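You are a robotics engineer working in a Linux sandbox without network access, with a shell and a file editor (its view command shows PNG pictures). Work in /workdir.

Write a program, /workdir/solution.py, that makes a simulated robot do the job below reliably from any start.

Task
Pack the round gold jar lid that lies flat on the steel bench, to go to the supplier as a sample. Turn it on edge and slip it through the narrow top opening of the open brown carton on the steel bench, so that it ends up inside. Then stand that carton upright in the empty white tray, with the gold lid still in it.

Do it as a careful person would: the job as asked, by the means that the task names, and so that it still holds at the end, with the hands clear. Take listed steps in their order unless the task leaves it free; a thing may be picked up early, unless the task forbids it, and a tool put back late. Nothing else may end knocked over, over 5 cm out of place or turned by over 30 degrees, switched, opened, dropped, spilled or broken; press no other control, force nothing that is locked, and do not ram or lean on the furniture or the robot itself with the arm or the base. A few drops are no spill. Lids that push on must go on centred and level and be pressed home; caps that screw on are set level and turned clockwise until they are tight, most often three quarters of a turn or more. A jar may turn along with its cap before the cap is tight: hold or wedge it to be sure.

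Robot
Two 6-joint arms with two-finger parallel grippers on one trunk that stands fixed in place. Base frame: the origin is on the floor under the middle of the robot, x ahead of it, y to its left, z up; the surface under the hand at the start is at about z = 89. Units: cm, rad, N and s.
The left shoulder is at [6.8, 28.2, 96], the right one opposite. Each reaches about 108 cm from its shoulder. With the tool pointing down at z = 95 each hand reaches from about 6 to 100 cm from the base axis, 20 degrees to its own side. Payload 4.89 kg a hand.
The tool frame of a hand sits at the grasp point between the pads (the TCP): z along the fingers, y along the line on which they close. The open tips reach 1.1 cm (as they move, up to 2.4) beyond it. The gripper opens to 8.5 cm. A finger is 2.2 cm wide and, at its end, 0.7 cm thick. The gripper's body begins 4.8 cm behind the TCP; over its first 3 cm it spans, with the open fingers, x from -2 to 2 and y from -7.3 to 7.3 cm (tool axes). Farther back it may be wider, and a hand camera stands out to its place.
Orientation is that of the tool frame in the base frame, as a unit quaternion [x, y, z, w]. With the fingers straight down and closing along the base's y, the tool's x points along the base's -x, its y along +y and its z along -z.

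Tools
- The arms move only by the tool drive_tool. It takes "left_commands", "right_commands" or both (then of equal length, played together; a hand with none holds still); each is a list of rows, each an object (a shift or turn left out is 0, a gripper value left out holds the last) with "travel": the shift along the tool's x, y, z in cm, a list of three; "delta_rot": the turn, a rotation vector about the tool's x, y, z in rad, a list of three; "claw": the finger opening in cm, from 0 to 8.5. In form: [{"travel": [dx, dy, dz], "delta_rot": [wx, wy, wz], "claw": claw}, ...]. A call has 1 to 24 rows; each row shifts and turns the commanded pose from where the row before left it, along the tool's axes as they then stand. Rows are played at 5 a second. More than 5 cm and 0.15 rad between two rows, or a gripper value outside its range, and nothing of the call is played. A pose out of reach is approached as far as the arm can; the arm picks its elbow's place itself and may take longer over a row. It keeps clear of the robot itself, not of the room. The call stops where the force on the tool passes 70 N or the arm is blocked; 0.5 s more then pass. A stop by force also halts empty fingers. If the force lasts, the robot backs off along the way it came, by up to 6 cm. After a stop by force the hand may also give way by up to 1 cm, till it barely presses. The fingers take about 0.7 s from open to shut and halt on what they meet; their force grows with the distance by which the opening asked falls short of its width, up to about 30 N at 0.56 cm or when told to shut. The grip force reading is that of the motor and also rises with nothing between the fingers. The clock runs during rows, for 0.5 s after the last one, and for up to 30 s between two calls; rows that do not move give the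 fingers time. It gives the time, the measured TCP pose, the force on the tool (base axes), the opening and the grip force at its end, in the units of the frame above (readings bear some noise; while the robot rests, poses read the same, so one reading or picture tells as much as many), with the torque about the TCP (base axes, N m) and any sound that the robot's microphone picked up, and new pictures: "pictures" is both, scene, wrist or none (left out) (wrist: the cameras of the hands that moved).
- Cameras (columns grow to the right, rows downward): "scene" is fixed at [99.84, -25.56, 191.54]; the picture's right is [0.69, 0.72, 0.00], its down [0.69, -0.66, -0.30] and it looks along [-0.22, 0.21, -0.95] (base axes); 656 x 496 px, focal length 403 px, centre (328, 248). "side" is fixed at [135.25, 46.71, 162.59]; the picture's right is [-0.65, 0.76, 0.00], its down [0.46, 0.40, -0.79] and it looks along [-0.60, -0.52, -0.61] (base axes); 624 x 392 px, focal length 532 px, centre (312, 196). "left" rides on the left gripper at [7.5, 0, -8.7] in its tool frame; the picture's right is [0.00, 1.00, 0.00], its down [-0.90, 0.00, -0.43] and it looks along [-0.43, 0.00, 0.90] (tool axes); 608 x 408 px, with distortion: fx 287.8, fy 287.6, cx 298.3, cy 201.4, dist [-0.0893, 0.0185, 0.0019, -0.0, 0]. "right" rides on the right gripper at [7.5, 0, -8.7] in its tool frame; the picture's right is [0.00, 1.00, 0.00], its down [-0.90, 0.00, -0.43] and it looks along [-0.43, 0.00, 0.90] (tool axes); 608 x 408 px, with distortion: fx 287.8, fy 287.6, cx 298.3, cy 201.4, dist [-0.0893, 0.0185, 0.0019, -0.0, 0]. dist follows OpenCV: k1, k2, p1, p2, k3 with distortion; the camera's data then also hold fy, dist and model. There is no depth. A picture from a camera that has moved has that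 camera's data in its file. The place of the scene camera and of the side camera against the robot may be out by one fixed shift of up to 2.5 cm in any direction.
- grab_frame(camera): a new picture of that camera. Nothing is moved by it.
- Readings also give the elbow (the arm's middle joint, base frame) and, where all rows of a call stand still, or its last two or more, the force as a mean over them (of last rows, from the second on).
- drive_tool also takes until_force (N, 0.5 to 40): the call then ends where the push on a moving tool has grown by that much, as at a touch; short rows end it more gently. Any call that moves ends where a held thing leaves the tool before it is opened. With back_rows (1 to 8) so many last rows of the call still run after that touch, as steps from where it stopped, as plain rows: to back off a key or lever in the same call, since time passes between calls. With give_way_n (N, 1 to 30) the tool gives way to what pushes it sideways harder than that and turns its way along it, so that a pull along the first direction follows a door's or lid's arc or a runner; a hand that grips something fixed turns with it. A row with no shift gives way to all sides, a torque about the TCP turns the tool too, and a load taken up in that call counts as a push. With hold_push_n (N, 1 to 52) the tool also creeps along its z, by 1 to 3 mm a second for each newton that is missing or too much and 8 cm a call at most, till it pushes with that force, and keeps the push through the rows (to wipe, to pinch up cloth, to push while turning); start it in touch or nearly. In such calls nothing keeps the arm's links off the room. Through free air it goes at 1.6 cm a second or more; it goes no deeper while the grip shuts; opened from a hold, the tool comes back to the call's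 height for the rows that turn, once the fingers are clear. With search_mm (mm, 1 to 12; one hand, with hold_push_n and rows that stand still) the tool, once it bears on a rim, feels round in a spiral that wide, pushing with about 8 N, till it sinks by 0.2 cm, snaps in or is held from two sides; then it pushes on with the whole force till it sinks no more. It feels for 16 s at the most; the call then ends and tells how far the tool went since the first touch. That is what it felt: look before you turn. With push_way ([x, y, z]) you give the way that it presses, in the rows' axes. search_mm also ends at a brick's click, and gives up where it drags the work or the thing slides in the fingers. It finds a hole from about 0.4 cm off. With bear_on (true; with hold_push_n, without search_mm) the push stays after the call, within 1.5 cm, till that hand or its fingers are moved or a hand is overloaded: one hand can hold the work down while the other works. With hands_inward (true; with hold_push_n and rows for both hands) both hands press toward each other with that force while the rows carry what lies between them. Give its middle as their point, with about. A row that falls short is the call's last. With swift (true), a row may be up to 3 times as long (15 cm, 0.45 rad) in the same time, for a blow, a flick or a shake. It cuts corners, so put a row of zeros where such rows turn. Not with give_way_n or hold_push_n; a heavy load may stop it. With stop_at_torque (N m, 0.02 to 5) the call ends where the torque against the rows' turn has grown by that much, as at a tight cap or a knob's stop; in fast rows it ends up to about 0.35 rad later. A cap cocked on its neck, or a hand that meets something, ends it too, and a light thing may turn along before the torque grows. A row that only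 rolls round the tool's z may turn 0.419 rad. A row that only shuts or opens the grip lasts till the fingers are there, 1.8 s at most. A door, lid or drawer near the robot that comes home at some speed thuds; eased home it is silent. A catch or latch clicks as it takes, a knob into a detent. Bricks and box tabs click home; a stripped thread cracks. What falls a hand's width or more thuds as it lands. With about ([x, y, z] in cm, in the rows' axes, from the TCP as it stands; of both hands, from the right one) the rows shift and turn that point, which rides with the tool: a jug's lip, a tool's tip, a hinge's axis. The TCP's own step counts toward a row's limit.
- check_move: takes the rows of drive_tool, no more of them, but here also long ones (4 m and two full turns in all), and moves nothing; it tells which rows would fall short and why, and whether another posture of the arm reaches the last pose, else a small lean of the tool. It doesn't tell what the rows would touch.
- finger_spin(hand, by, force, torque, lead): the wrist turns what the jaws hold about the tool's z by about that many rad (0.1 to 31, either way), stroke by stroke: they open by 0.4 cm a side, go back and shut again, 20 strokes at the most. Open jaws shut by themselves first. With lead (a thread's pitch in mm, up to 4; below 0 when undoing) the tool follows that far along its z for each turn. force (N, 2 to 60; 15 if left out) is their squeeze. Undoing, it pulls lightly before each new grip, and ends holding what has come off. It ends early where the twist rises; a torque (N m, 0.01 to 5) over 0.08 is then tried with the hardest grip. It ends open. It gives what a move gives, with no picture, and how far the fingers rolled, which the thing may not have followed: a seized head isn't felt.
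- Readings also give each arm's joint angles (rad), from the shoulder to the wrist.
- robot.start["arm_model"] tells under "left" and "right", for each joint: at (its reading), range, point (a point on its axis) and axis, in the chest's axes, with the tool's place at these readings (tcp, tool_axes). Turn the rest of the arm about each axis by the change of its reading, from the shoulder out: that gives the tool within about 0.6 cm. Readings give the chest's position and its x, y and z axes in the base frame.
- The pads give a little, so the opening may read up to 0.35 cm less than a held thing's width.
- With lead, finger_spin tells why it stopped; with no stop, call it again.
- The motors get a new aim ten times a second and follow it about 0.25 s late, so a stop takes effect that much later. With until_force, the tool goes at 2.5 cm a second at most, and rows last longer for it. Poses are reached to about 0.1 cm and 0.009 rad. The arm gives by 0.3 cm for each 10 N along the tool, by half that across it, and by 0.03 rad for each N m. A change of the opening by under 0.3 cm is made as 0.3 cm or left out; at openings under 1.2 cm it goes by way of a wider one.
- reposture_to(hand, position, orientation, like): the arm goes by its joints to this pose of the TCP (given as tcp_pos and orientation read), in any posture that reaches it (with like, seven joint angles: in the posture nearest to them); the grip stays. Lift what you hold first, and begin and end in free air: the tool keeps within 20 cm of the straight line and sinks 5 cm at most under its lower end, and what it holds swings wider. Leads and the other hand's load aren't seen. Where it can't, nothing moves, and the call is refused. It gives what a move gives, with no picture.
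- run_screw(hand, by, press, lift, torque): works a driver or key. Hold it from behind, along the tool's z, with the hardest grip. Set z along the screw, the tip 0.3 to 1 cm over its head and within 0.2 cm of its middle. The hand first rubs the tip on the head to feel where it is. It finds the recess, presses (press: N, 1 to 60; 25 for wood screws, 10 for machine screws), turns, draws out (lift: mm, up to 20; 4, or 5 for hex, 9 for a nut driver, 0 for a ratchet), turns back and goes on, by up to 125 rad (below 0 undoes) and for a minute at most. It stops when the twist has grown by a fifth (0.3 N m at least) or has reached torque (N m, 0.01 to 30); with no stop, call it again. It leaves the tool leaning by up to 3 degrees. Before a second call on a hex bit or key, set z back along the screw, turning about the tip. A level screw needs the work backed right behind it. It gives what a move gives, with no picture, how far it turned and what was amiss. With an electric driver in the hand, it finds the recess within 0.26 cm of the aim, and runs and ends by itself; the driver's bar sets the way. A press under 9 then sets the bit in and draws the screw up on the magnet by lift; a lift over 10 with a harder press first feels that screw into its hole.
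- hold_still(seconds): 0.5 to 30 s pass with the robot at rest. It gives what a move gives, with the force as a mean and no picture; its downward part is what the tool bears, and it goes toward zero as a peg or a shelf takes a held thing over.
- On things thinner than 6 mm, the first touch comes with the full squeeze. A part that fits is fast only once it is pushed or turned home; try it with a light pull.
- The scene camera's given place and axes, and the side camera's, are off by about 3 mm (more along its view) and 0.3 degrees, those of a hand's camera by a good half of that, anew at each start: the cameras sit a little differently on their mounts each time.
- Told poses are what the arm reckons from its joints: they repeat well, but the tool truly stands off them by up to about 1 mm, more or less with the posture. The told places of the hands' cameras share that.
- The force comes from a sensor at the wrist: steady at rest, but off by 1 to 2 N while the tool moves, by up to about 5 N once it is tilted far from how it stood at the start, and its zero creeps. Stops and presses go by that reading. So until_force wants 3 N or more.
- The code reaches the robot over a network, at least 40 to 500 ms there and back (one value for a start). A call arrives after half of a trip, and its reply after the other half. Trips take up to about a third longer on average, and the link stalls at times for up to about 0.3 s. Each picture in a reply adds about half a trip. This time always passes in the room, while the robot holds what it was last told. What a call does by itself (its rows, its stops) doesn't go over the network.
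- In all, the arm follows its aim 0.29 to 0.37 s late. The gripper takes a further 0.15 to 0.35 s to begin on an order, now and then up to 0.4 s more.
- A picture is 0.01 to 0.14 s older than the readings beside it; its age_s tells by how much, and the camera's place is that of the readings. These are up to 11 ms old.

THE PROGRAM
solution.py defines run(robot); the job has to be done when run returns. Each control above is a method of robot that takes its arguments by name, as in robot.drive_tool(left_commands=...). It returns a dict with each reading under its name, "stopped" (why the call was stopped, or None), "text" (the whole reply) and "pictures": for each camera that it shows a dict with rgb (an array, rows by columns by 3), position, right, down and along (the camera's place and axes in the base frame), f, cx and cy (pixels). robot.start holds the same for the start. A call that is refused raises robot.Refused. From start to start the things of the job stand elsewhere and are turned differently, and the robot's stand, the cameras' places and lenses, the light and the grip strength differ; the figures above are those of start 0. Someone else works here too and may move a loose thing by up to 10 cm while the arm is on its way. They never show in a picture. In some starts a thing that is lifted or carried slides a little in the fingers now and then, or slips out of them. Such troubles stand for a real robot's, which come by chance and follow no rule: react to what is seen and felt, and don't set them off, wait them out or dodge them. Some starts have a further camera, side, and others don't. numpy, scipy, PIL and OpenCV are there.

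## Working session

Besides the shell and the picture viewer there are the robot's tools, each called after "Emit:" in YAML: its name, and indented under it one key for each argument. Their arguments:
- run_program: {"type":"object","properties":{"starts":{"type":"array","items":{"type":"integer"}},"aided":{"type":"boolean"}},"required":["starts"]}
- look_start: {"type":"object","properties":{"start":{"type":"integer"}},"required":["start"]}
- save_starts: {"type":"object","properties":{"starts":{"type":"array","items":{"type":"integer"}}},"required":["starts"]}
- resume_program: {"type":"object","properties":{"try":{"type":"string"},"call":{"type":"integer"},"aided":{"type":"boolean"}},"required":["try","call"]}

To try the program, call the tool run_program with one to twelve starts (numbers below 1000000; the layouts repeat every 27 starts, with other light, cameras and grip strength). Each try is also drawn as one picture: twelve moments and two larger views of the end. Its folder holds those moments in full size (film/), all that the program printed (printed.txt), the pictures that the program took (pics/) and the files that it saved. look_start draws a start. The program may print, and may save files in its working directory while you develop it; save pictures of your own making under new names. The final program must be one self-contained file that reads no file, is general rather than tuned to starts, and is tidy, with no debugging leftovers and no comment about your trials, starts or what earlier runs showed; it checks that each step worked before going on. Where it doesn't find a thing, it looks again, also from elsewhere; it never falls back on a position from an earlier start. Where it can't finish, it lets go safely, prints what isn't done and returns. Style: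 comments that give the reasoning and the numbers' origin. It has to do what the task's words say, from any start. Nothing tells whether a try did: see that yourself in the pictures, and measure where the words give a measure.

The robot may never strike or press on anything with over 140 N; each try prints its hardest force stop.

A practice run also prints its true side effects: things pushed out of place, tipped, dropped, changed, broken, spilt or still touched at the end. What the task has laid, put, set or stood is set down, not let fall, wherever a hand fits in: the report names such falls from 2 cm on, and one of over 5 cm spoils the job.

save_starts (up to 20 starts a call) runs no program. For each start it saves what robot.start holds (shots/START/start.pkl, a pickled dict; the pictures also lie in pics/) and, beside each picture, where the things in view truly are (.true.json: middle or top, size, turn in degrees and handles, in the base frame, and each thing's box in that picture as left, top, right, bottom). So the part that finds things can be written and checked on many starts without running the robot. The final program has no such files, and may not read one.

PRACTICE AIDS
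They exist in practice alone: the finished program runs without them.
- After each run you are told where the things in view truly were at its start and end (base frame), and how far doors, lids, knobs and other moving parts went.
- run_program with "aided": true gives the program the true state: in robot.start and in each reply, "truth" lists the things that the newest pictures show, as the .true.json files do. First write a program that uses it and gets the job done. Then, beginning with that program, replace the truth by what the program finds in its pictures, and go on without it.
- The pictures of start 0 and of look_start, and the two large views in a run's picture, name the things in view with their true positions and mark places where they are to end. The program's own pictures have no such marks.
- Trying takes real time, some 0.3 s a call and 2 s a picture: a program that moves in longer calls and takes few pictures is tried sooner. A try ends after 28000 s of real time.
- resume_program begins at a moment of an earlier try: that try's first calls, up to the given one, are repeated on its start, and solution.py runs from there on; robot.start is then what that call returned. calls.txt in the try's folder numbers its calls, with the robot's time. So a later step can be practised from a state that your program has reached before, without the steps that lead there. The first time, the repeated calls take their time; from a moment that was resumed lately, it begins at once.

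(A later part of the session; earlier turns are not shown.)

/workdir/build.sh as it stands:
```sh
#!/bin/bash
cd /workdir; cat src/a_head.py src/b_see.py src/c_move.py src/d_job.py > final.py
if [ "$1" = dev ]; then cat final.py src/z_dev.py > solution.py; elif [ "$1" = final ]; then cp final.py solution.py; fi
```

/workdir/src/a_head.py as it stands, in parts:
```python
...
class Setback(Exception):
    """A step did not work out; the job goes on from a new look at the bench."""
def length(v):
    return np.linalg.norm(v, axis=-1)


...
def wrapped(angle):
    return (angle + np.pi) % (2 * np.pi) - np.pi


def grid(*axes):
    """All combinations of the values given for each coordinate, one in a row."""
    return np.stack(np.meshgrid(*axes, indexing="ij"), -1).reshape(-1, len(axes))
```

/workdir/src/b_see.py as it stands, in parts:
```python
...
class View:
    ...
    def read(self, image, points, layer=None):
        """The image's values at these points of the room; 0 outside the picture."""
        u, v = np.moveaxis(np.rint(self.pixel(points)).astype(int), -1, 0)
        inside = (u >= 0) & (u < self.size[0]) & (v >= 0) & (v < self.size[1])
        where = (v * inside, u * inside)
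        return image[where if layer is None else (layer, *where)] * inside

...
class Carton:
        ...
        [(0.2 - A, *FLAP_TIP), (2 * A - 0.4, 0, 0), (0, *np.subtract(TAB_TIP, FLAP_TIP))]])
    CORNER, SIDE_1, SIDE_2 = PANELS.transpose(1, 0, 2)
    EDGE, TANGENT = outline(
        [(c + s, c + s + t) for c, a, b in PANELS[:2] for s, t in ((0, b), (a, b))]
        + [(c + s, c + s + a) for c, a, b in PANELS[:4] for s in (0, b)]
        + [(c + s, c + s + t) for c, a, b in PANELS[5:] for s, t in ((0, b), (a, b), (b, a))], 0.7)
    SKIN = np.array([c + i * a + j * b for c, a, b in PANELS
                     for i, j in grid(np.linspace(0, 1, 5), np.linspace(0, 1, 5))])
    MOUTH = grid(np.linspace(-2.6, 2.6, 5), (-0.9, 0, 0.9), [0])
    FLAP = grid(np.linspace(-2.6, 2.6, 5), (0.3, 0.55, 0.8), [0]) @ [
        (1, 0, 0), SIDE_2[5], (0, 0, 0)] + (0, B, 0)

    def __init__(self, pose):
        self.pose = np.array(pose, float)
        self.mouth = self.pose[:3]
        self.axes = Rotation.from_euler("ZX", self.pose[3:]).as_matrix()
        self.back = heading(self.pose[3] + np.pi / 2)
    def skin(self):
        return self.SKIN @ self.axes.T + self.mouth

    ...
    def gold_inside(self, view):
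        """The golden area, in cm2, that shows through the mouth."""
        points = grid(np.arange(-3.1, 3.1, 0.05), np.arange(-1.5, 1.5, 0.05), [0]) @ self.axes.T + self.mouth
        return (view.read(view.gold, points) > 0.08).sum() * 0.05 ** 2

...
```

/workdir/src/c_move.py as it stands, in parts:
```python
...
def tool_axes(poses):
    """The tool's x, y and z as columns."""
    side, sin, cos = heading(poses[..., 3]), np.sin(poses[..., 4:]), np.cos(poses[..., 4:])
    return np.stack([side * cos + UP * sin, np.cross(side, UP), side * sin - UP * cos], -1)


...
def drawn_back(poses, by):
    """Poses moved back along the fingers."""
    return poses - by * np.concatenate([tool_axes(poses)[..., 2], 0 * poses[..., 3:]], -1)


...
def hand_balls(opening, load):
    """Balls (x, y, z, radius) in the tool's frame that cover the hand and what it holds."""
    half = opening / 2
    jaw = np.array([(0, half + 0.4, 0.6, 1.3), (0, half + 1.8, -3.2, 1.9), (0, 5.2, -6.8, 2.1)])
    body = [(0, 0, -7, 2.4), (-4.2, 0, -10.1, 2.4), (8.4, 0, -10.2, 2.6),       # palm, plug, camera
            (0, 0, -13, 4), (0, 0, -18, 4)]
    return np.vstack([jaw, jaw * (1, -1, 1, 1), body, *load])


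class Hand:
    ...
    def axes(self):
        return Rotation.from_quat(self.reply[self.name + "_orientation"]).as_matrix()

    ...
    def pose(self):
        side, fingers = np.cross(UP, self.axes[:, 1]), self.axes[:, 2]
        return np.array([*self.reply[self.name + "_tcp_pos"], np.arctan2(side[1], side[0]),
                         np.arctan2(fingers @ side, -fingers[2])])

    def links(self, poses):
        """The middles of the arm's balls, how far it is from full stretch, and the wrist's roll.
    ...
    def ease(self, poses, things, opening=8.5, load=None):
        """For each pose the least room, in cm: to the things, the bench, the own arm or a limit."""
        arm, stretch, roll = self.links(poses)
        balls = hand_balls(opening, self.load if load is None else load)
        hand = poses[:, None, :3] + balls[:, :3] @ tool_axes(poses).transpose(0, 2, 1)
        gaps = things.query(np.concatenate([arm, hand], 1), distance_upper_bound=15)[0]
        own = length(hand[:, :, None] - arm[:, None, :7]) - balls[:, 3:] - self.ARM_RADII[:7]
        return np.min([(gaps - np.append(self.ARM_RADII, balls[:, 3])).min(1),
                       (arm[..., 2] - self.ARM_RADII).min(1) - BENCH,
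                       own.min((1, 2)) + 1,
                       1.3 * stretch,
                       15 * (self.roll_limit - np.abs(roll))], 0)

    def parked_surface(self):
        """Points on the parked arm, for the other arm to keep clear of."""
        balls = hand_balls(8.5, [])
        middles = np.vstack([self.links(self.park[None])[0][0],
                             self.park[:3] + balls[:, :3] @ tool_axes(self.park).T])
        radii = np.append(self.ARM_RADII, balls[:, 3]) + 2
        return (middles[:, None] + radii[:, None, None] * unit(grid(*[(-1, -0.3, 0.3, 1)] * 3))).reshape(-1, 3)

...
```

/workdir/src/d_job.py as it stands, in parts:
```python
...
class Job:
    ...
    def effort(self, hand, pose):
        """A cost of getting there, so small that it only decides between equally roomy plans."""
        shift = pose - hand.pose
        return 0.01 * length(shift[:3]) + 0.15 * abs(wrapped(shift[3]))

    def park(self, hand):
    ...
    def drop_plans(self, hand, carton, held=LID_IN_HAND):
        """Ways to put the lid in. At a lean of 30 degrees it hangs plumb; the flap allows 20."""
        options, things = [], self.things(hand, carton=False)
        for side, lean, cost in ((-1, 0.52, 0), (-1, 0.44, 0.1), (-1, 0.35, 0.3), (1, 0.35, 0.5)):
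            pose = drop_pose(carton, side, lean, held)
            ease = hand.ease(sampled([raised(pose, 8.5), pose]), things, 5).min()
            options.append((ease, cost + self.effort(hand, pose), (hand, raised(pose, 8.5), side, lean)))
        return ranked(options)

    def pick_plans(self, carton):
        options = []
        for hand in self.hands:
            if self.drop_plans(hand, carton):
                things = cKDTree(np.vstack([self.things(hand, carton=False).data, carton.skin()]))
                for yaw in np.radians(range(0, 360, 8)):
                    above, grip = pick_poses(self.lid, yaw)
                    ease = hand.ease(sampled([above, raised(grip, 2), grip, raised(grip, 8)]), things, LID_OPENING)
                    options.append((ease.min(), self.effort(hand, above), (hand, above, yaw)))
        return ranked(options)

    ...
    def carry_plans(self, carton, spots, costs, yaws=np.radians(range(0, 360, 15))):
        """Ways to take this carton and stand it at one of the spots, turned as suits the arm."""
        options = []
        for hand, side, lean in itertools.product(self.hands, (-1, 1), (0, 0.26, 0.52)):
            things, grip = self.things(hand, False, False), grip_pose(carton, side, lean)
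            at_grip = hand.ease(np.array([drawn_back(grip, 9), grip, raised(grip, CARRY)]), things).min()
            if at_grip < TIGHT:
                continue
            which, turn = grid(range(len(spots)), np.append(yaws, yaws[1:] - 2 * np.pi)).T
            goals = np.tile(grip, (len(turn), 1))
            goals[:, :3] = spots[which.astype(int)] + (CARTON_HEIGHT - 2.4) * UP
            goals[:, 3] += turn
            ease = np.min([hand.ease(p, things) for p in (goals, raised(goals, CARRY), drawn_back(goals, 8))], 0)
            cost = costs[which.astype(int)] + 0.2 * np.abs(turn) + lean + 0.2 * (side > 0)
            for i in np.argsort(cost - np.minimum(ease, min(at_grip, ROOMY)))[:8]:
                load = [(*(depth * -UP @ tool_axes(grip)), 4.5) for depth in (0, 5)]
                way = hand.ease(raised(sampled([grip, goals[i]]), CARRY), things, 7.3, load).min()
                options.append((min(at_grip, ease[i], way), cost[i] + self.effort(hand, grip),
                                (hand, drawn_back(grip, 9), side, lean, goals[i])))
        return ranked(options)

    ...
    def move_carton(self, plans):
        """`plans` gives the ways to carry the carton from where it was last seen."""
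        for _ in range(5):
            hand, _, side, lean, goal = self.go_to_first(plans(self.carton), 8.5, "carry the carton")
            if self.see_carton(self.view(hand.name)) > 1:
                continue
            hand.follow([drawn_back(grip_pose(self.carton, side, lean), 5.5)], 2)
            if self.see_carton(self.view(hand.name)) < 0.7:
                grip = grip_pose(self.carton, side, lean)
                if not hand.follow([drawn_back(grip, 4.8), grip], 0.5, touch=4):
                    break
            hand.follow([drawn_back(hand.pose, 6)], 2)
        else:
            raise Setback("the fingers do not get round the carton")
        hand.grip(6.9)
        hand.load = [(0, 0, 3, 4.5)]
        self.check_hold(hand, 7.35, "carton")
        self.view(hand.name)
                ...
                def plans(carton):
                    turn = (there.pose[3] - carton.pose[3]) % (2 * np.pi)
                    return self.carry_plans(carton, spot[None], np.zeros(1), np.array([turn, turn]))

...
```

```bash
cd /workdir && python3 - <<'E'
s=open('src/c_move.py').read()
s=s.replace('''    jaw = np.array([(0, half + 0.4, 0.6, 1.3), (0, half + 1.8, -3.2, 1.9), (0, 5.2, -6.8, 2.1)])
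''','''    pad = grid((-0.65, 0.65), [half + 0.35], (1.3, 0.1, -1.1), [0.7])
    jaw = np.vstack([pad, (0, half + 1.8, -3.2, 1.9), (0, 5.2, -6.8, 2.1)])     # pad and linkage
''')
s=s.replace("1.3 * stretch,","2 * (stretch - 0.2),")
s=s.replace("15 * (self.roll_limit - np.abs(roll))","20 * (self.roll_limit - 0.04 - np.abs(roll))")
open('src/c_move.py','w').write(s)
s=open('src/b_see.py').read()
s=s.replace('''    MOUTH = grid(''','''    FINE_SKIN = np.array([c + i * a + j * b for c, a, b in PANELS
                          for i, j in grid(np.linspace(0, 1, 9), np.linspace(0, 1, 13))])
    MOUTH = grid(''')
s=s.replace("return self.SKIN @ self.axes.T + self.mouth","return self.FINE_SKIN @ self.axes.T + self.mouth")
open('src/b_see.py','w').write(s)
s=open('src/d_job.py').read()
s=s.replace('''        shift = pose - hand.pose
        return 0.01 * length(shift[:3]) + 0.15 * abs(wrapped(shift[3]))
''','''        return hand.effort(hand.pose, pose)
''')
s=s.replace("drawn_back(grip, 9)","drawn_back(grip, 7.5)").replace("side, lean), 5.5)]","side, lean), 4.7)]").replace("[drawn_back(grip, 4.8), grip]","[drawn_back(grip, 4.5), grip]")
s=s.replace('''            if self.drop_plans(hand, carton):
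''','''            drops = self.drop_plans(hand, carton)
            if drops:
''')
s=s.replace('''                    options.append((ease.min(), self.effort(hand, above), (hand, above, yaw)))''','''                    cost = 0.5 * self.effort(hand, above) + min(hand.effort(above, drop[1]) for drop in drops)
                    options.append((ease.min(), cost, (hand, above, yaw)))''')
s=s.replace("(1, 0.35, 0.5))","(1, 0.35, 0.35))")
open('src/d_job.py','w').write(s)
s=open('src/c_move.py').read()
s=s.replace('''    def parked_surface(self):''','''    def effort(self, start, goal):
        """A cost of the move, so small that it only decides between about equally roomy plans."""
        roll = self.links(np.array([start, goal]))[2]
        return 0.01 * length((goal - start)[:3]) + 0.2 * abs(roll[1] - roll[0])

    def parked_surface(self):''')
open('src/c_move.py','w').write(s)
E
cat > src/z_dev.py <<'E'

# ================= development logging only
import time as _time
_LOG = open('log.txt', 'w'); _T = {}; _N = [0]
def _log(*a): print(*a, file=_LOG, flush=True)
def _r(v, n=2): return np.round(np.asarray(v, float), n).tolist()
class _Robot:
    def __init__(s, r): s.r = r; s.start = r.start; s.Refused = r.Refused; s.note(r.start)
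    def note(s, reply):
        if reply.get('truth') is not None:
            _T.clear(); _T.update({t['name']: t for t in reply['truth']})
    def drive_tool(s, **k):
        _N[0] += 1; r = s.r.drive_tool(**k); h = 'left' if 'left_commands' in k else 'right'
        _log(f"#{_N[0]} t{r['time']} {h} n{len(k[h+'_commands'])} p{r[h+'_tcp_pos']} o{r[h+'_opening']} g{r[h+'_grasp_force']} F{r[h+'_wrist_force']} q3 {r[h+'_joint angles'][3]} q6 {r[h+'_joint angles'][6]}", r.get('heard') or '', r['stopped'] or '', 'SHORT: ' + r['text'][:300] if 'short' in r['text'] or 'out of reach' in r['text'] else '')
        return r
    def grab_frame(s, **k):
        _N[0] += 1; r = s.r.grab_frame(**k); s.note(r)
        import glob as _g
        _log(f"#{_N[0]} pic {k['camera']}", *[f"{n}: {_T[n].get('centre') or _T[n].get('top')} y{_T[n].get('yaw')} t{_T[n].get('tilt')}" for n in ('lid', 'soap box', 'white drying tray') if n in _T])
        return r
    def __getattr__(s, n): return getattr(s.r, n)
def _wrap(name, show):
    f = globals()[name]
    def g(*a, **k):
        t = _time.process_time(); r = f(*a, **k); _log('   ', name, None if r is None else show(r, a), f'{_time.process_time()-t:.1f}s'); return r
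    globals()[name] = g
def _err(p, n, key='centre'): return 'err %s' % _r(np.array(p[:2]) - _T[n][key][:2]) if n in _T else ''
_wrap('find_lid', lambda r, a: f"{_r(r)} {_err(r, 'lid')}")
_wrap('find_carton', lambda c, a: f"{_r(c.pose[:3])} y{np.degrees(wrapped(c.pose[3])):.0f} f{c.fit:.2f} c{c.colour:.2f} gold {c.gold_inside(a[0]):.2f} {_err(c.mouth, 'soap box')}")
_wrap('find_tray', lambda c, a: f"{_r(c.pose[:3])} y{np.degrees(wrapped(c.pose[3])):.0f} f{c.fit:.2f} {_err(c.middle, 'white drying tray', 'top')}")
_wrap('find_cutter', lambda p, a: (np.save(f'cutter{_N[0]}.npy', p), len(p), len(p) and _r(p.min(0), 0), len(p) and _r(p.max(0), 0))[1:])
_wrap('lid_in_hand', lambda r, a: f"{_r(r[0])} tilt {r[1]:.2f} f{r[2]:.2f} true {_r((np.array(_T['lid']['centre']) - a[1][:3]) @ tool_axes(a[1])) if 'lid' in _T else ''}")
_go = Job.go_to_first
def _go2(s, plans, opening, purpose):
    _log('>>', purpose, len(plans), plans and (plans[0][0].name, *[_r(x) for x in plans[0][1:]])); return _go(s, plans, opening, purpose)
Job.go_to_first = _go2
_si = Setback.__init__
def _si2(s, m): _log('!! SETBACK', m); Exception.__init__(s, m)
Setback.__init__ = _si2
_run = run
def run(robot):
    _run(_Robot(robot))
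E
./build.sh dev; python3 t_plan.py | tail -27
```

```text
 0 left n8 yaw -80 e4.0 way 2 drop n1 (1, 0.35) way (4, 29, 110) | NO CARRY 0.4 1.3
 1 left n15 yaw -104 e3.9 way 2 drop n3 (1, 0.35) way (2, 18, 110) | right n67 -1 0 depth 11.3 turn -15 e4.4 0.4 2.5
 2 left n15 yaw -112 e5.5 way 2 drop n4 (1, 0.35) way (6, 20, 110) | right n40 -1 0 depth 11.3 turn -30 e5.9 0.4 4.3
 3 left n11 yaw -88 e3.5 way 2 drop n3 (-1, 0.52) way (6, 28, 110) | right n45 1 0.26 depth 11.3 turn 0 e7.0 0.4 5.4
 4 left n18 yaw -80 e4.6 way 2 drop n1 (1, 0.35) way (4, 35, 110) | right n48 -1 0 depth 11.3 turn 0 e8.8 0.5 0.8
 5 left n16 yaw -56 e4.2 way 2 drop n4 (-1, 0.52) way (6, 19, 110) | right n58 -1 0 depth 11.3 turn 0 e7.6 0.4 4.2
 6 left n15 yaw -80 e4.9 way 2 drop n1 (1, 0.35) way (4, 33, 110) | right n16 -1 0 depth 9.0 turn 0 e1.6 0.5 3.3
 7 left n18 yaw -112 e5.8 way 2 drop n3 (-1, 0.52) way (6, 22, 110) | right n48 -1 0.26 depth 11.3 turn 0 e8.3 0.4 3.8
 8 left n21 yaw -96 e5.0 way 2 drop n4 (1, 0.35) way (2, 17, 110) | left n91 -1 0 depth 11.3 turn 0 e8.8 0.4 2.4
 9 left n17 yaw -80 e5.0 way 2 drop n1 (1, 0.35) way (2, 16, 110) | right n25 1 0.26 depth 11.3 turn 105 e4.6 0.3 6.8
10 left n13 yaw -80 e4.2 way 2 drop n4 (1, 0.35) way (2, 17, 110) | right n6 1 0.26 depth 11.3 turn 135 e4.1 0.4 4.9
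11 left n19 yaw -104 e3.6 way 2 drop n1 (1, 0.35) way (4, 38, 110) | right n48 -1 0.26 depth 11.3 turn -15 e7.4 0.4 1.8
12 left n20 yaw -104 e3.6 way 2 drop n1 (1, 0.35) way (2, 18, 110) | right n76 -1 0 depth 11.3 turn 0 e3.5 0.3 1.9
13 left n18 yaw -80 e7.0 way 2 drop n4 (-1, 0.52) way (6, 20, 110) | right n28 -1 0 depth 11.3 turn 0 e8.7 0.4 4.1
14 left n9 yaw -88 e3.8 way 2 drop n4 (1, 0.35) way (2, 17, 110) | left n71 -1 0 depth 11.3 turn 0 e7.9 0.3 1.9
15 left n17 yaw -88 e3.7 way 2 drop n3 (-1, 0.52) way (2, 21, 110) | right n52 -1 0 depth 11.3 turn 0 e3.7 0.4 3.5
16 left n23 yaw -104 e8.6 way 2 drop n4 (1, 0.35) way (6, 19, 110) | right n8 1 0 depth 11.3 turn 0 e2.2 0.4 3.4
17 left n20 yaw -88 e6.5 way 2 drop n4 (1, 0.35) way (6, 20, 110) | right n56 1 0 depth 11.3 turn 0 e8.8 0.4 1.7
18 left n16 yaw -104 e3.6 way 2 drop n4 (-1, 0.52) way (6, 19, 110) | right n42 -1 0.26 depth 11.3 turn 0 e6.8 0.4 3.4
19 left n19 yaw -80 e7.5 way 2 drop n4 (1, 0.35) way (2, 16, 110) | right n94 1 0 depth 11.3 turn 0 e8.8 0.4 2.5
20 left n23 yaw -56 e4.7 way 2 drop n4 (1, 0.35) way (2, 13, 110) | right n64 1 0 depth 11.3 turn 0 e8.8 0.5 3.7
21 NO PICK | left n48 -1 0.26 depth 11.3 turn 15 e4.6 0.2 1.8
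22 left n24 yaw -64 e4.9 way 2 drop n4 (1, 0.35) way (2, 15, 110) | right n65 1 0 depth 11.3 turn 0 e8.8 0.7 3.5
23 left n15 yaw -136 e4.7 way 2 drop n4 (-1, 0.52) way (6, 26, 110) | left n64 -1 0.26 depth 11.3 turn 0 e9.6 0.4 2.2
24 left n21 yaw -56 e3.6 way 2 drop n4 (1, 0.35) way (6, 17, 110) | right n59 1 0 depth 11.3 turn 0 e8.8 0.4 5.3
25 left n14 yaw -104 e3.8 way 2 drop n3 (-1, 0.52) way (6, 25, 110) | right n28 -1 0.26 depth 11.3 turn 30 e5.5 0.4 2.8
26 right n6 yaw -24 e2.8 way 2 drop n4 (1, 0.35) way (2, 21, 110) | right n32 1 0.52 depth 11.3 turn 90 e5.4 0.2 7.2
```

Emit:
run_program:
  starts: [115,112,109]
  aided: true

```text
start 115: the program ran to its end; ended at 164 s after 91 calls; force stops 0; side effects: mica/cap is still touched; picture: runs/008_start115/film.png
truly, at the start (base frame, cm): lid middle [71.2, 20.0, 89.7], turned -90.0 degrees; box top [65.1, -3.2, 89.4], turned -89.0 degrees; soap box middle [65.1, -3.2, 94.0], turned -89.0 degrees; white drying tray top [91.7, -21.5, 89.4], turned 122.0 degrees; soap box flap middle [68.6, -3.1, 100.7], turned to 135.0 degrees (shut 0.0, open 135.0); batch card middle [69.0, -36.0, 89.0], turned -87.0 degrees
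truly, at the end (base frame, cm): lid middle [54.8, 44.4, 126.8], turned -148.0 degrees; box top [65.1, -3.2, 89.4], turned -89.0 degrees; soap box middle [65.1, -3.2, 94.0], turned -89.0 degrees; white drying tray top [91.7, -21.5, 89.4], turned 122.0 degrees; batch card middle [69.0, -36.0, 89.0], turned -87.0 degrees; drying tray middle [91.7, -21.5, 90.1], turned 122.0 degrees; soap box flap middle [68.6, -3.1, 100.7], turned to 135.0 degrees (shut 0.0, open 135.0)
truly, parts that move: soap box flap turns from 0 (shut) to 135 (open) degrees: 135 at the start, 135 to 135 on the way, 135 at the end; soap cutter handle turns from 0 (shut) to 74 (open) degrees: 74 at the start, 74 to 74 on the way, 74 at the end; eleventh wire peg turns from 0 (shut) to 360 (open) degrees: -0 at the start, -0 to -0 on the way, -0 at the end; tenth wire peg turns from 0 (shut) to 360 (open) degrees: -0 at the start, -0 to -0 on the way, -0 at the end; ninth wire peg turns from 0 (shut) to 360 (open) degrees: 0 at the start, 0 to 0 on the way, 0 at the end; eighth wire peg turns from 0 (shut) to 360 (open) degrees: -0 at the start, -0 to -0 on the way, -0 at the end; seventh wire peg turns from 0 (shut) to 360 (open) degrees: -0 at the start, -0 to -0 on the way, -0 at the end
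Setback: the lid does not find the carton's mouth
Setback: the lid is no longer where it was
Setback: the lid is no longer where it was
Setback: the lid is no longer where it was
Setback: the lid is no longer where it was
Setback: the lid is no longer where it was
Not done.

start 112: the program ran to its end; ended at 112 s after 61 calls; force stops 0; side effects: none; picture: runs/008_start112/film.png
truly, at the start (base frame, cm): lid middle [73.3, 15.0, 89.7], turned -90.0 degrees; box top [77.4, -7.8, 89.4], turned 41.0 degrees; soap box middle [77.4, -7.8, 94.0], turned 41.0 degrees; white drying tray top [91.0, -35.8, 89.4], turned 5.0 degrees; batch card middle [64.0, -41.0, 89.0], turned -87.0 degrees; soap box flap middle [75.1, -5.2, 100.7], turned to 135.0 degrees (shut 0.0, open 135.0); drying tray middle [91.0, -35.8, 90.1], turned 5.0 degrees
truly, at the end (base frame, cm): lid middle [86.6, -36.9, 92.2], turned -19.0 degrees; box top [86.8, -37.2, 89.8], turned 42.0 degrees; soap box middle [86.8, -37.2, 94.4], turned 42.0 degrees; white drying tray top [91.0, -35.8, 89.4], turned 5.0 degrees; batch card middle [64.0, -41.0, 89.0], turned -87.0 degrees; soap box flap middle [84.5, -34.6, 101.1], turned to 135.0 degrees (shut 0.0, open 135.0)
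truly, parts that move: soap box flap turns from 0 (shut) to 135 (open) degrees: 135 at the start, 135 to 135 on the way, 135 at the end; eleventh wire peg turns from 0 (shut) to 360 (open) degrees: -0 at the start, -0 to -0 on the way, -0 at the end; soap cutter handle turns from 0 (shut) to 74 (open) degrees: 74 at the start, 74 to 74 on the way, 74 at the end; tenth wire peg turns from 0 (shut) to 360 (open) degrees: -0 at the start, -0 to -0 on the way, -0 at the end; ninth wire peg turns from 0 (shut) to 360 (open) degrees: 0 at the start, 0 to 0 on the way, 0 at the end; eighth wire peg turns from 0 (shut) to 360 (open) degrees: -0 at the start, -0 to -0 on the way, -0 at the end; seventh wire peg turns from 0 (shut) to 360 (open) degrees: -0 at the start, -0 to -0 on the way, -0 at the end; sixth wire peg turns from 0 (shut) to 360 (open) degrees: 0 at the start, 0 to 0 on the way, 0 at the end
Setback: the carton is no longer where it was
Setback: the carton is no longer where it was
Done: the lid is in the carton, which stands in the tray.

start 109: the program ran to its end; ended at 95 s after 48 calls; force stops 0; side effects: none; picture: runs/008_start109/film.png
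truly, at the start (base frame, cm): lid middle [70.0, 21.9, 89.7], turned -90.0 degrees; box top [53.8, 11.5, 89.4], turned 84.0 degrees; soap box middle [53.8, 11.5, 94.0], turned 84.0 degrees; white drying tray top [84.5, -10.8, 89.4], turned -86.0 degrees; soap box flap middle [50.4, 11.9, 100.7], turned to 135.0 degrees (shut 0.0, open 135.0); batch card middle [64.0, -31.0, 89.0], turned -87.0 degrees; soap cutter handle middle [96.5, 55.0, 104.9], turned to 74.0 degrees (shut 0.0, open 74.0); eleventh wire peg middle [104.1, 40.1, 113.8], turned to -0.0 degrees (shut 0.0, open 360.0); tenth wire peg middle [104.1, 43.0, 113.8], turned to -0.0 degrees (shut 0.0, open 360.0); ninth wire peg middle [104.1, 45.9, 113.8], turned to 0.0 degrees (shut 0.0, open 360.0); eighth wire peg middle [104.1, 48.7, 113.8], turned to -0.0 degrees (shut 0.0, open 360.0); drying tray middle [84.5, -10.8, 90.1], turned -86.0 degrees
truly, at the end (base frame, cm): lid middle [82.9, -13.6, 92.2], turned 83.0 degrees; box top [83.8, -12.7, 89.8], turned 82.0 degrees; soap box middle [83.8, -12.7, 94.4], turned 82.0 degrees; white drying tray top [84.5, -10.8, 89.4], turned -86.0 degrees; batch card middle [64.0, -31.0, 89.0], turned -87.0 degrees
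truly, parts that move: soap box flap turns from 0 (shut) to 135 (open) degrees: 135 at the start, 135 to 135 on the way, 135 at the end; soap cutter handle turns from 0 (shut) to 74 (open) degrees: 74 at the start, 74 to 74 on the way, 74 at the end; eleventh wire peg turns from 0 (shut) to 360 (open) degrees: -0 at the start, -0 to -0 on the way, -0 at the end; tenth wire peg turns from 0 (shut) to 360 (open) degrees: -0 at the start, -0 to -0 on the way, -0 at the end; ninth wire peg turns from 0 (shut) to 360 (open) degrees: 0 at the start, 0 to 0 on the way, 0 at the end; eighth wire peg turns from 0 (shut) to 360 (open) degrees: -0 at the start, -0 to -0 on the way, -0 at the end
Done: the lid is in the carton, which stands in the tray.
```

```bash
cd /workdir && cut -c1-210 runs/008_start115/log.txt | head -90
```

```text
#1 t1.8 left n5 p[53.96, 44.94, 127.99] o8.51 g0.0 F[0.1, -0.2, 1.4] q3 1.442 q6 -1.009   
#2 t3.9 right n7 p[53.96, -44.92, 127.99] o8.51 g0.2 F[-1.1, 0.3, -0.1] q3 1.438 q6 -1.009   
#3 pic scene lid: [71.2, 20.0, 89.7] y-90.0 t0 soap box: [65.1, -3.2, 94.0] y-89.0 t0 white drying tray: [91.7, -21.5, 89.4] y122.0 tNone
#4 pic left lid: [71.2, 20.0, 89.7] y-90.0 t0 soap box: [65.1, -3.2, 94.0] y-89.0 t0 white drying tray: [91.7, -21.5, 89.4] y122.0 tNone
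#5 pic right lid: [71.2, 20.0, 89.7] y-90.0 t0 soap box: [65.1, -3.2, 94.0] y-89.0 t0 white drying tray: [91.7, -21.5, 89.4] y122.0 tNone
#6 pic side lid: [71.2, 20.0, 89.7] y-90.0 t0 soap box: [65.1, -3.2, 94.0] y-89.0 t0 white drying tray: [91.7, -21.5, 89.4] y122.0 tNone
    find_cutter (3171, [86.0, 26.0, 90.0], [115.0, 65.0, 128.0]) 0.1s
    find_tray [92.9, -22.0, 91.1] y122 f0.67 err [1.2, -0.5] 1.6s
    find_carton [66.22, -3.22, 98.95] y-91 f0.53 c0.97 gold 0.00 err [1.12, -0.02] 0.4s
    find_lid [72.25, 20.0, 89.0] err [1.05, 0.0] 0.1s
>> look into the carton 71 ('right', [66.22, 2.9, 108.23, 4.71, 0.15])
#7 t11.5 right n12 p[66.21, 2.8, 108.15] o8.51 g0.2 F[0.2, 0.1, -0.3] q3 0.773 q6 -1.061   
#8 pic right lid: [71.2, 20.0, 89.7] y-90.0 t0 soap box: [65.1, -3.2, 94.0] y-89.0 t0 white drying tray: [91.7, -21.5, 89.4] y122.0 tNone
    find_carton [65.15, -3.42, 98.95] y-89 f0.43 c1.00 gold 0.00 err [0.05, -0.22] 0.4s
>> take the lid 18 ('left', [73.78, 23.8, 99.17, 4.33, 1.05], 4.33)
#9 t17.0 right n12 p[54.04, -44.76, 128.03] o8.51 g0.1 F[-1.3, 0.1, -0.3] q3 1.431 q6 -1.005   
#10 t21.2 left n17 p[73.61, 23.85, 99.03] o7.03 g0.1 F[-0.1, 0.3, -0.8] q3 1.049 q6 0.656   
#11 pic left lid: [71.2, 20.0, 89.7] y-90.0 t0 soap box: [65.1, -3.2, 94.0] y-89.0 t0 white drying tray: [91.7, -21.5, 89.4] y122.0 tNone
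    find_lid [71.4, 19.75, 89.0] err [0.2, -0.25] 0.0s
#12 t22.8 left n3 p[71.79, 20.71, 93.16] o7.03 g0.1 F[-0.5, 0.3, 0.5] q3 1.225 q6 0.693   
#13 pic left lid: [71.2, 20.0, 89.7] y-90.0 t0 soap box: [65.1, -3.2, 94.0] y-89.0 t0 white drying tray: [91.7, -21.5, 89.4] y122.0 tNone
    find_lid [71.4, 19.75, 89.0] err [0.2, -0.25] 0.0s
#14 t24.7 left n4 p[71.79, 20.72, 91.54] o7.03 g0.1 F[0.2, 0.5, -0.1] q3 1.237 q6 0.684   
#15 t26.8 left n7 p[71.78, 20.78, 90.72] o7.03 g0.1 F[-1.0, 0.7, 1.3] q3 1.25 q6 0.703  stopped in row 7 (left hand): the force on the tool changed by as much as was asked; the commanded pose now lies on the ro
#16 t27.7 left n1 p[71.83, 20.76, 91.04] o7.03 g0.1 F[-0.6, 0.5, -1.3] q3 1.241 q6 0.691   
#17 t30.3 left n3 p[71.83, 20.76, 91.03] o4.68 g21.1 F[-0.3, 0.3, -0.9] q3 1.241 q6 0.691   
#18 t31.9 left n4 p[71.8, 20.78, 98.03] o4.68 g22.1 F[-0.1, 0.0, -0.7] q3 1.161 q6 0.686   
>> put the lid in 3 ('left', [63.88, -3.45, 110.1, 3.17, -0.52], -1.0, 0.52)
#19 t36.9 left n21 p[63.96, -3.4, 110.14] o4.68 g21.7 F[2.1, 1.1, 3.7] q3 1.4 q6 0.539   
#20 pic left lid: [65.2, -3.4, 109.2] y-89.0 t90 soap box: [65.1, -3.2, 94.0] y-89.0 t0 white drying tray: [91.7, -21.5, 89.4] y122.0 tNone
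    lid_in_hand [-0.16, -0.24, 1.29] tilt 0.04 f0.51 true [-0.61, -0.04, 1.43] 0.1s
    find_carton [64.89, -3.5, 98.95] y-89 f0.60 c0.78 gold 0.00 err [-0.21, -0.3] 0.4s
#21 t39.0 left n3 p[64.25, -3.37, 104.78] o4.68 g21.5 F[2.2, 1.2, 3.0] q3 1.487 q6 0.527   
#22 pic left lid: [65.6, -3.3, 103.8] y-90.0 t90 soap box: [65.1, -3.2, 94.0] y-89.0 t0 white drying tray: [91.7, -21.5, 89.4] y122.0 tNone
    lid_in_hand [-0.2, -0.24, 1.33] tilt 0.04 f0.52 true [-0.69, 0.04, 1.52] 0.1s
    find_carton [64.82, -3.45, 98.95] y91 f0.49 c0.59 gold 0.00 err [-0.28, -0.25] 0.7s
#23 t41.3 left n3 p[64.3, -3.26, 110.79] o4.68 g21.7 F[1.9, 0.4, 2.2] q3 1.384 q6 0.527   
>> put the lid in 1 ('left', [64.32, -3.22, 110.08, 3.17, -0.35], 1.0, 0.35)
#24 t42.5 left n2 p[64.25, -3.22, 110.06] o4.68 g21.8 F[0.7, 0.4, 1.9] q3 1.262 q6 0.532   
#25 pic left lid: [65.4, -3.2, 108.9] y-111.0 t80 soap box: [65.1, -3.2, 94.0] y-89.0 t0 white drying tray: [91.7, -21.5, 89.4] y122.0 tNone
    lid_in_hand [-0.25, -0.24, 1.26] tilt 0.01 f0.48 true [-0.69, -0.01, 1.48] 0.1s
    find_carton [64.91, -3.47, 98.95] y-89 f0.57 c0.79 gold 0.00 err [-0.19, -0.27] 0.4s
>> put the lid in 3 ('left', [64.21, -3.25, 110.1, 3.17, -0.52], -1.0, 0.52)
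#26 t44.4 left n2 p[64.21, -3.27, 110.11] o4.68 g21.2 F[1.3, 0.6, 2.9] q3 1.396 q6 0.527   
#27 pic left lid: [65.5, -3.3, 109.1] y-90.0 t89 soap box: [65.1, -3.2, 94.0] y-89.0 t0 white drying tray: [91.7, -21.5, 89.4] y122.0 tNone
    lid_in_hand [-0.07, -0.24, 1.2] tilt 0.04 f0.49 true [-0.62, -0.06, 1.52] 0.1s
    find_carton [64.87, -3.45, 98.95] y-89 f0.61 c0.79 gold 0.00 err [-0.23, -0.25] 0.4s
#28 t46.4 left n3 p[64.41, -3.31, 104.82] o4.68 g21.3 F[1.2, 0.8, 3.7] q3 1.489 q6 0.527   
#29 pic left lid: [65.7, -3.3, 103.8] y-89.0 t90 soap box: [65.1, -3.2, 94.0] y-89.0 t0 white drying tray: [91.7, -21.5, 89.4] y122.0 tNone
    lid_in_hand [-0.17, -0.2, 1.33] tilt 0.00 f0.52 true [-0.6, -0.02, 1.53] 0.1s
    find_carton [64.81, -3.41, 98.95] y91 f0.48 c0.59 gold 0.00 err [-0.29, -0.21] 0.8s
#30 t49.0 left n3 p[64.38, -3.25, 110.8] o4.68 g21.4 F[1.7, 0.2, 2.6] q3 1.386 q6 0.525   
>> put the lid in 1 ('left', [64.34, -3.22, 110.08, 3.17, -0.35], 1.0, 0.35)
#31 t50.1 left n2 p[64.35, -3.23, 110.04] o4.68 g21.5 F[1.0, 0.6, 2.3] q3 1.257 q6 0.539   
#32 pic left lid: [65.4, -3.2, 108.9] y-111.0 t79 soap box: [65.1, -3.2, 94.0] y-89.0 t0 white drying tray: [91.7, -21.5, 89.4] y122.0 tNone
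    lid_in_hand [-0.23, -0.24, 1.32] tilt 0.00 f0.48 true [-0.6, 0.0, 1.43] 0.1s
    find_carton [64.86, -3.47, 98.95] y-87 f0.56 c0.79 gold 0.00 err [-0.24, -0.27] 0.3s
>> put the lid in 3 ('left', [64.14, -3.26, 110.1, 3.19, -0.52], -1.0, 0.52)
#33 t51.9 left n2 p[64.15, -3.22, 110.18] o4.68 g21.1 F[1.4, 0.2, 2.9] q3 1.396 q6 0.553   
#34 pic left lid: [65.4, -3.2, 109.2] y-88.0 t90 soap box: [65.1, -3.2, 94.0] y-89.0 t0 white drying tray: [91.7, -21.5, 89.4] y122.0 tNone
    lid_in_hand [-0.22, -0.24, 1.32] tilt -0.01 f0.52 true [-0.59, -0.04, 1.47] 0.1s
    find_carton [64.88, -3.45, 98.95] y-89 f0.61 c0.79 gold 0.00 err [-0.22, -0.25] 0.4s
#35 t54.0 left n3 p[64.23, -3.26, 104.77] o4.68 g21.3 F[1.4, 0.9, 2.5] q3 1.491 q6 0.532   
#36 pic left lid: [65.5, -3.2, 103.8] y-89.0 t90 soap box: [65.1, -3.2, 94.0] y-89.0 t0 white drying tray: [91.7, -21.5, 89.4] y122.0 tNone
    lid_in_hand [-0.12, -0.24, 1.25] tilt 0.01 f0.51 true [-0.62, 0.03, 1.47] 0.1s
    find_carton [64.84, -3.45, 98.95] y91 f0.48 c0.53 gold 0.00 err [-0.26, -0.25] 0.7s
#37 t56.4 left n3 p[64.18, -3.27, 110.79] o4.68 g22.3 F[1.3, -0.2, 2.8] q3 1.386 q6 0.532   
!! SETBACK the lid does not find the carton's mouth
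#38 t59.6 left n12 p[53.91, 44.93, 128.05] o4.68 g21.6 F[0.0, 0.3, 1.3] q3 1.438 q6 -1.011   
#39 pic scene lid: [54.8, 44.4, 126.8] y-148.0 t77 soap box: [65.1, -3.2, 94.0] y-89.0 t0 white drying tray: [91.7, -21.5, 89.4] y122.0 tNone
#40 pic left lid: [54.8, 44.4, 126.8] y-148.0 t77 soap box: [65.1, -3.2, 94.0] y-89.0 t0 white drying tray: [91.7, -21.5, 89.4] y122.0 tNone
#41 pic right lid: [54.8, 44.4, 126.8] y-148.0 t77 soap box: [65.1, -3.2, 94.0] y-89.0 t0 white drying tray: [91.7, -21.5, 89.4] y122.0 tNone
#42 pic side lid: [54.8, 44.4, 126.8] y-148.0 t77 soap box: [65.1, -3.2, 94.0] y-89.0 t0 white drying tray: [91.7, -21.5, 89.4] y122.0 tNone
    find_cutter (2157, [86.0, 26.0, 90.0], [115.0, 65.0, 128.0]) 0.1s
    find_tray [92.9, -22.0, 91.1] y122 f0.67 err [1.2, -0.5] 1.7s
    find_carton [66.22, -3.21, 98.95] y-91 f0.52 c0.97 gold 0.00 err [1.12, -0.01] 0.4s
    find_lid [67.95, -31.75, 89.0] err [13.15, -76.15] 0.1s
>> look into the carton 69 ('right', [66.22, 2.9, 108.23, 4.71, 0.15])
#43 t66.4 right n12 p[66.21, 2.92, 108.26] o8.51 g0.0 F[0.0, 0.1, 0.0] q3 0.756 q6 -1.059   
#44 pic right lid: [54.8, 44.4, 126.8] y-148.0 t77 soap box: [65.1, -3.2, 94.0] y-89.0 t0 white drying tray: [91.7, -21.5, 89.4] y122.0 tNone
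    find_carton [65.15, -3.39, 98.95] y-88 f0.42 c1.00 gold 0.00 err [0.05, -0.19] 0.4s
>> take the lid 25 ('right', [70.47, -34.98, 99.17, 2.23, 1.05], 2.23)
#45 t73.3 right n24 p[70.64, -35.0, 108.25] o7.03 g0.0 F[0.4, -0.6, 0.9] q3 1.173 q6 0.733   
#46 t76.1 right n10 p[70.42, -34.95, 99.08] o7.0 g0.0 F[1.3, -3.3, 2.0] q3 0.824 q6 0.333   
#47 pic right lid: [54.8, 44.4, 126.8] y-148.0 t77 soap box: [65.1, -3.2, 94.0] y-89.0 t0 white drying tray: [91.7, -21.5, 89.4] y122.0 tNone
    find_lid None 0.0s
!! SETBACK the lid is no longer where it was
#48 t77.8 right n3 p[70.35, -34.88, 105.12] o7.03 g0.1 F[1.0, -3.4, 1.6] q3 0.693 q6 0.337   
#49 t81.8 right n16 p[54.01, -44.96, 127.95] o7.03 g0.1 F[-0.9, 0.2, -0.1] q3 1.443 q6 -1.009   
#50 pic scene lid: [54.8, 44.4, 126.8] y-148.0 t77 soap box: [65.1, -3.2, 94.0] y-89.0 t0 white drying tray: [91.7, -21.5, 89.4] y122.0 tNone
```

```bash
cd /workdir && grep -v "^#.* t[0-9.]* [lr]" runs/008_start112/log.txt | cut -c1-190
```

```text
#3 pic scene lid: [73.3, 15.0, 89.7] y-90.0 t0 soap box: [77.4, -7.8, 94.0] y41.0 t0 white drying tray: [91.0, -35.8, 89.4] y5.0 tNone
#4 pic left lid: [73.3, 15.0, 89.7] y-90.0 t0 soap box: [77.4, -7.8, 94.0] y41.0 t0 white drying tray: [91.0, -35.8, 89.4] y5.0 tNone
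#5 pic right lid: [73.3, 15.0, 89.7] y-90.0 t0 soap box: [77.4, -7.8, 94.0] y41.0 t0 white drying tray: [91.0, -35.8, 89.4] y5.0 tNone
#6 pic side lid: [73.3, 15.0, 89.7] y-90.0 t0 soap box: [77.4, -7.8, 94.0] y41.0 t0 white drying tray: [91.0, -35.8, 89.4] y5.0 tNone
    find_cutter (6795, [75.0, 13.0, 90.0], [115.0, 71.0, 122.0]) 0.1s
    find_tray [91.5, -36.7, 91.1] y5 f0.77 err [0.5, -0.9] 1.6s
    find_carton [77.46, -8.22, 98.95] y41 f0.51 c0.99 gold 0.00 err [0.06, -0.42] 0.4s
    find_lid [73.35, 14.75, 89.0] err [0.05, -0.25] 0.1s
>> look into the carton 44 ('right', [75.87, -2.31, 108.23, 4.97, 0.15])
#8 pic right lid: [73.3, 15.0, 89.7] y-90.0 t0 soap box: [77.4, -7.8, 94.0] y41.0 t0 white drying tray: [91.0, -35.8, 89.4] y5.0 tNone
    find_carton None 0.3s
!! SETBACK the carton is no longer where it was
#10 pic scene lid: [73.3, 15.0, 89.7] y-90.0 t0 soap box: [77.4, -7.8, 94.0] y41.0 t0 white drying tray: [91.0, -35.8, 89.4] y5.0 tNone
#11 pic left lid: [73.3, 15.0, 89.7] y-90.0 t0 soap box: [77.4, -7.8, 94.0] y41.0 t0 white drying tray: [91.0, -35.8, 89.4] y5.0 tNone
#12 pic right lid: [73.3, 15.0, 89.7] y-90.0 t0 soap box: [77.4, -7.8, 94.0] y41.0 t0 white drying tray: [91.0, -35.8, 89.4] y5.0 tNone
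#13 pic side lid: [73.3, 15.0, 89.7] y-90.0 t0 soap box: [77.4, -7.8, 94.0] y41.0 t0 white drying tray: [91.0, -35.8, 89.4] y5.0 tNone
    find_cutter (6662, [75.0, 13.0, 90.0], [115.0, 71.0, 122.0]) 0.1s
    find_tray [91.5, -36.7, 91.1] y5 f0.77 err [0.5, -0.9] 1.7s
    find_carton [77.46, -8.26, 98.95] y41 f0.51 c1.00 gold 0.00 err [0.06, -0.46] 0.4s
    find_lid [73.35, 14.75, 89.0] err [0.05, -0.25] 0.1s
>> look into the carton 44 ('right', [75.88, -2.35, 108.23, 4.97, 0.15])
#15 pic right lid: [73.3, 15.0, 89.7] y-90.0 t0 soap box: [77.4, -7.8, 94.0] y41.0 t0 white drying tray: [91.0, -35.8, 89.4] y5.0 tNone
    find_carton None 0.4s
!! SETBACK the carton is no longer where it was
#17 pic scene lid: [73.3, 15.0, 89.7] y-90.0 t0 soap box: [77.4, -7.8, 94.0] y41.0 t0 white drying tray: [91.0, -35.8, 89.4] y5.0 tNone
#18 pic left lid: [73.3, 15.0, 89.7] y-90.0 t0 soap box: [77.4, -7.8, 94.0] y41.0 t0 white drying tray: [91.0, -35.8, 89.4] y5.0 tNone
#19 pic right lid: [73.3, 15.0, 89.7] y-90.0 t0 soap box: [77.4, -7.8, 94.0] y41.0 t0 white drying tray: [91.0, -35.8, 89.4] y5.0 tNone
#20 pic side lid: [73.3, 15.0, 89.7] y-90.0 t0 soap box: [77.4, -7.8, 94.0] y41.0 t0 white drying tray: [91.0, -35.8, 89.4] y5.0 tNone
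    find_cutter (6620, [75.0, 13.0, 90.0], [115.0, 71.0, 122.0]) 0.1s
    find_tray [91.5, -36.7, 91.1] y5 f0.77 err [0.5, -0.9] 1.6s
    find_carton [77.48, -8.25, 98.95] y41 f0.51 c0.99 gold 0.00 err [0.08, -0.45] 0.4s
    find_lid [73.35, 14.75, 89.0] err [0.05, -0.25] 0.1s
>> look into the carton 44 ('right', [75.9, -2.34, 108.23, 4.97, 0.15])
#22 pic right lid: [73.3, 15.0, 89.7] y-90.0 t0 soap box: [77.4, -7.8, 94.0] y41.0 t0 white drying tray: [91.0, -35.8, 89.4] y5.0 tNone
    find_carton [77.61, -7.82, 98.95] y42 f0.31 c0.94 gold 0.00 err [0.21, -0.02] 0.3s
>> take the lid 15 ('left', [72.08, 18.65, 99.17, 5.03, 1.05], 5.03)
#25 pic left lid: [73.3, 15.0, 89.7] y-90.0 t0 soap box: [77.4, -7.8, 94.0] y41.0 t0 white drying tray: [91.0, -35.8, 89.4] y5.0 tNone
    find_lid [73.35, 14.75, 89.0] err [0.05, -0.25] 0.0s
#27 pic left lid: [73.3, 15.0, 89.7] y-90.0 t0 soap box: [77.4, -7.8, 94.0] y41.0 t0 white drying tray: [91.0, -35.8, 89.4] y5.0 tNone
    find_lid [73.35, 14.75, 89.0] err [0.05, -0.25] 0.0s
>> put the lid in 1 ('left', [76.9, -7.03, 110.08, 2.3, -0.35], 1.0, 0.35)
#35 pic left lid: [77.7, -7.9, 109.1] y70.0 t80 soap box: [77.4, -7.8, 94.0] y41.0 t0 white drying tray: [91.0, -35.8, 89.4] y5.0 tNone
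    lid_in_hand [-0.42, -0.08, 1.4] tilt 0.04 f0.50 true [-0.76, -0.02, 1.37] 0.1s
    find_carton [77.19, -7.81, 98.95] y41 f0.57 c0.89 gold 0.00 err [-0.21, -0.01] 0.4s
#37 pic left lid: [77.6, -8.0, 103.7] y69.0 t80 soap box: [77.4, -7.8, 94.0] y41.0 t0 white drying tray: [91.0, -35.8, 89.4] y5.0 tNone
    lid_in_hand [-0.56, -0.08, 1.35] tilt -0.22 f0.57 true [-0.74, 0.07, 1.4] 0.1s
    find_carton [77.18, -7.75, 98.95] y41 f0.54 c0.80 gold 0.00 err [-0.22, 0.05] 0.4s
>> look into the carton 45 ('left', [71.27, -9.33, 108.23, 0.26, 0.15])
#42 pic left lid: [77.4, -7.4, 91.9] y-45.0 t105 soap box: [77.4, -7.8, 94.0] y41.0 t0 white drying tray: [91.0, -35.8, 89.4] y5.0 tNone
    find_carton [77.31, -7.65, 98.95] y42 f0.34 c0.94 gold 2.20 err [-0.09, 0.15] 0.5s
>> carry the carton 48 ('right', [77.31, -7.65, 104.05, -0.84, 0.0], -1.0, 0.0, [86.72, -37.12, 96.95, -0.84, 0.0])
#45 pic right lid: [77.4, -7.4, 91.9] y-45.0 t105 soap box: [77.4, -7.8, 94.0] y41.0 t0 white drying tray: [91.0, -35.8, 89.4] y5.0 tNone
    find_carton [77.44, -7.68, 98.95] y41 f0.46 c0.85 gold 0.01 err [0.04, 0.12] 0.2s
#47 pic right lid: [77.4, -7.4, 91.9] y-45.0 t105 soap box: [77.4, -7.8, 94.0] y41.0 t0 white drying tray: [91.0, -35.8, 89.4] y5.0 tNone
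    find_carton [77.46, -7.7, 98.95] y41 f0.45 c0.87 gold 0.00 err [0.06, 0.1] 0.4s
#50 pic right lid: [77.3, -7.5, 91.8] y-20.0 t105 soap box: [77.5, -7.8, 94.0] y41.0 t0 white drying tray: [91.0, -35.8, 89.4] y5.0 tNone
#52 pic right lid: [77.2, -7.5, 96.1] y-22.0 t105 soap box: [77.4, -7.7, 98.3] y41.0 t1 white drying tray: [91.0, -35.8, 89.4] y5.0 tNone
#54 pic right lid: [86.6, -37.0, 96.6] y-21.0 t106 soap box: [86.8, -37.2, 98.8] y42.0 t0 white drying tray: [91.0, -35.8, 89.4] y5.0 tNone
#56 pic right lid: [86.6, -36.9, 92.3] y-20.0 t105 soap box: [86.8, -37.2, 94.4] y42.0 t0 white drying tray: [91.0, -35.8, 89.4] y5.0 tNone
>> look into the carton 24 ('right', [82.39, -32.79, 108.63, 5.5, 0.15])
#60 pic right lid: [86.6, -36.9, 92.2] y-19.0 t105 soap box: [86.8, -37.2, 94.4] y42.0 t0 white drying tray: [91.0, -35.8, 89.4] y5.0 tNone
    find_carton [86.77, -36.96, 99.35] y42 f0.32 c0.91 gold 1.35 err [-0.03, 0.24] 0.4s
```

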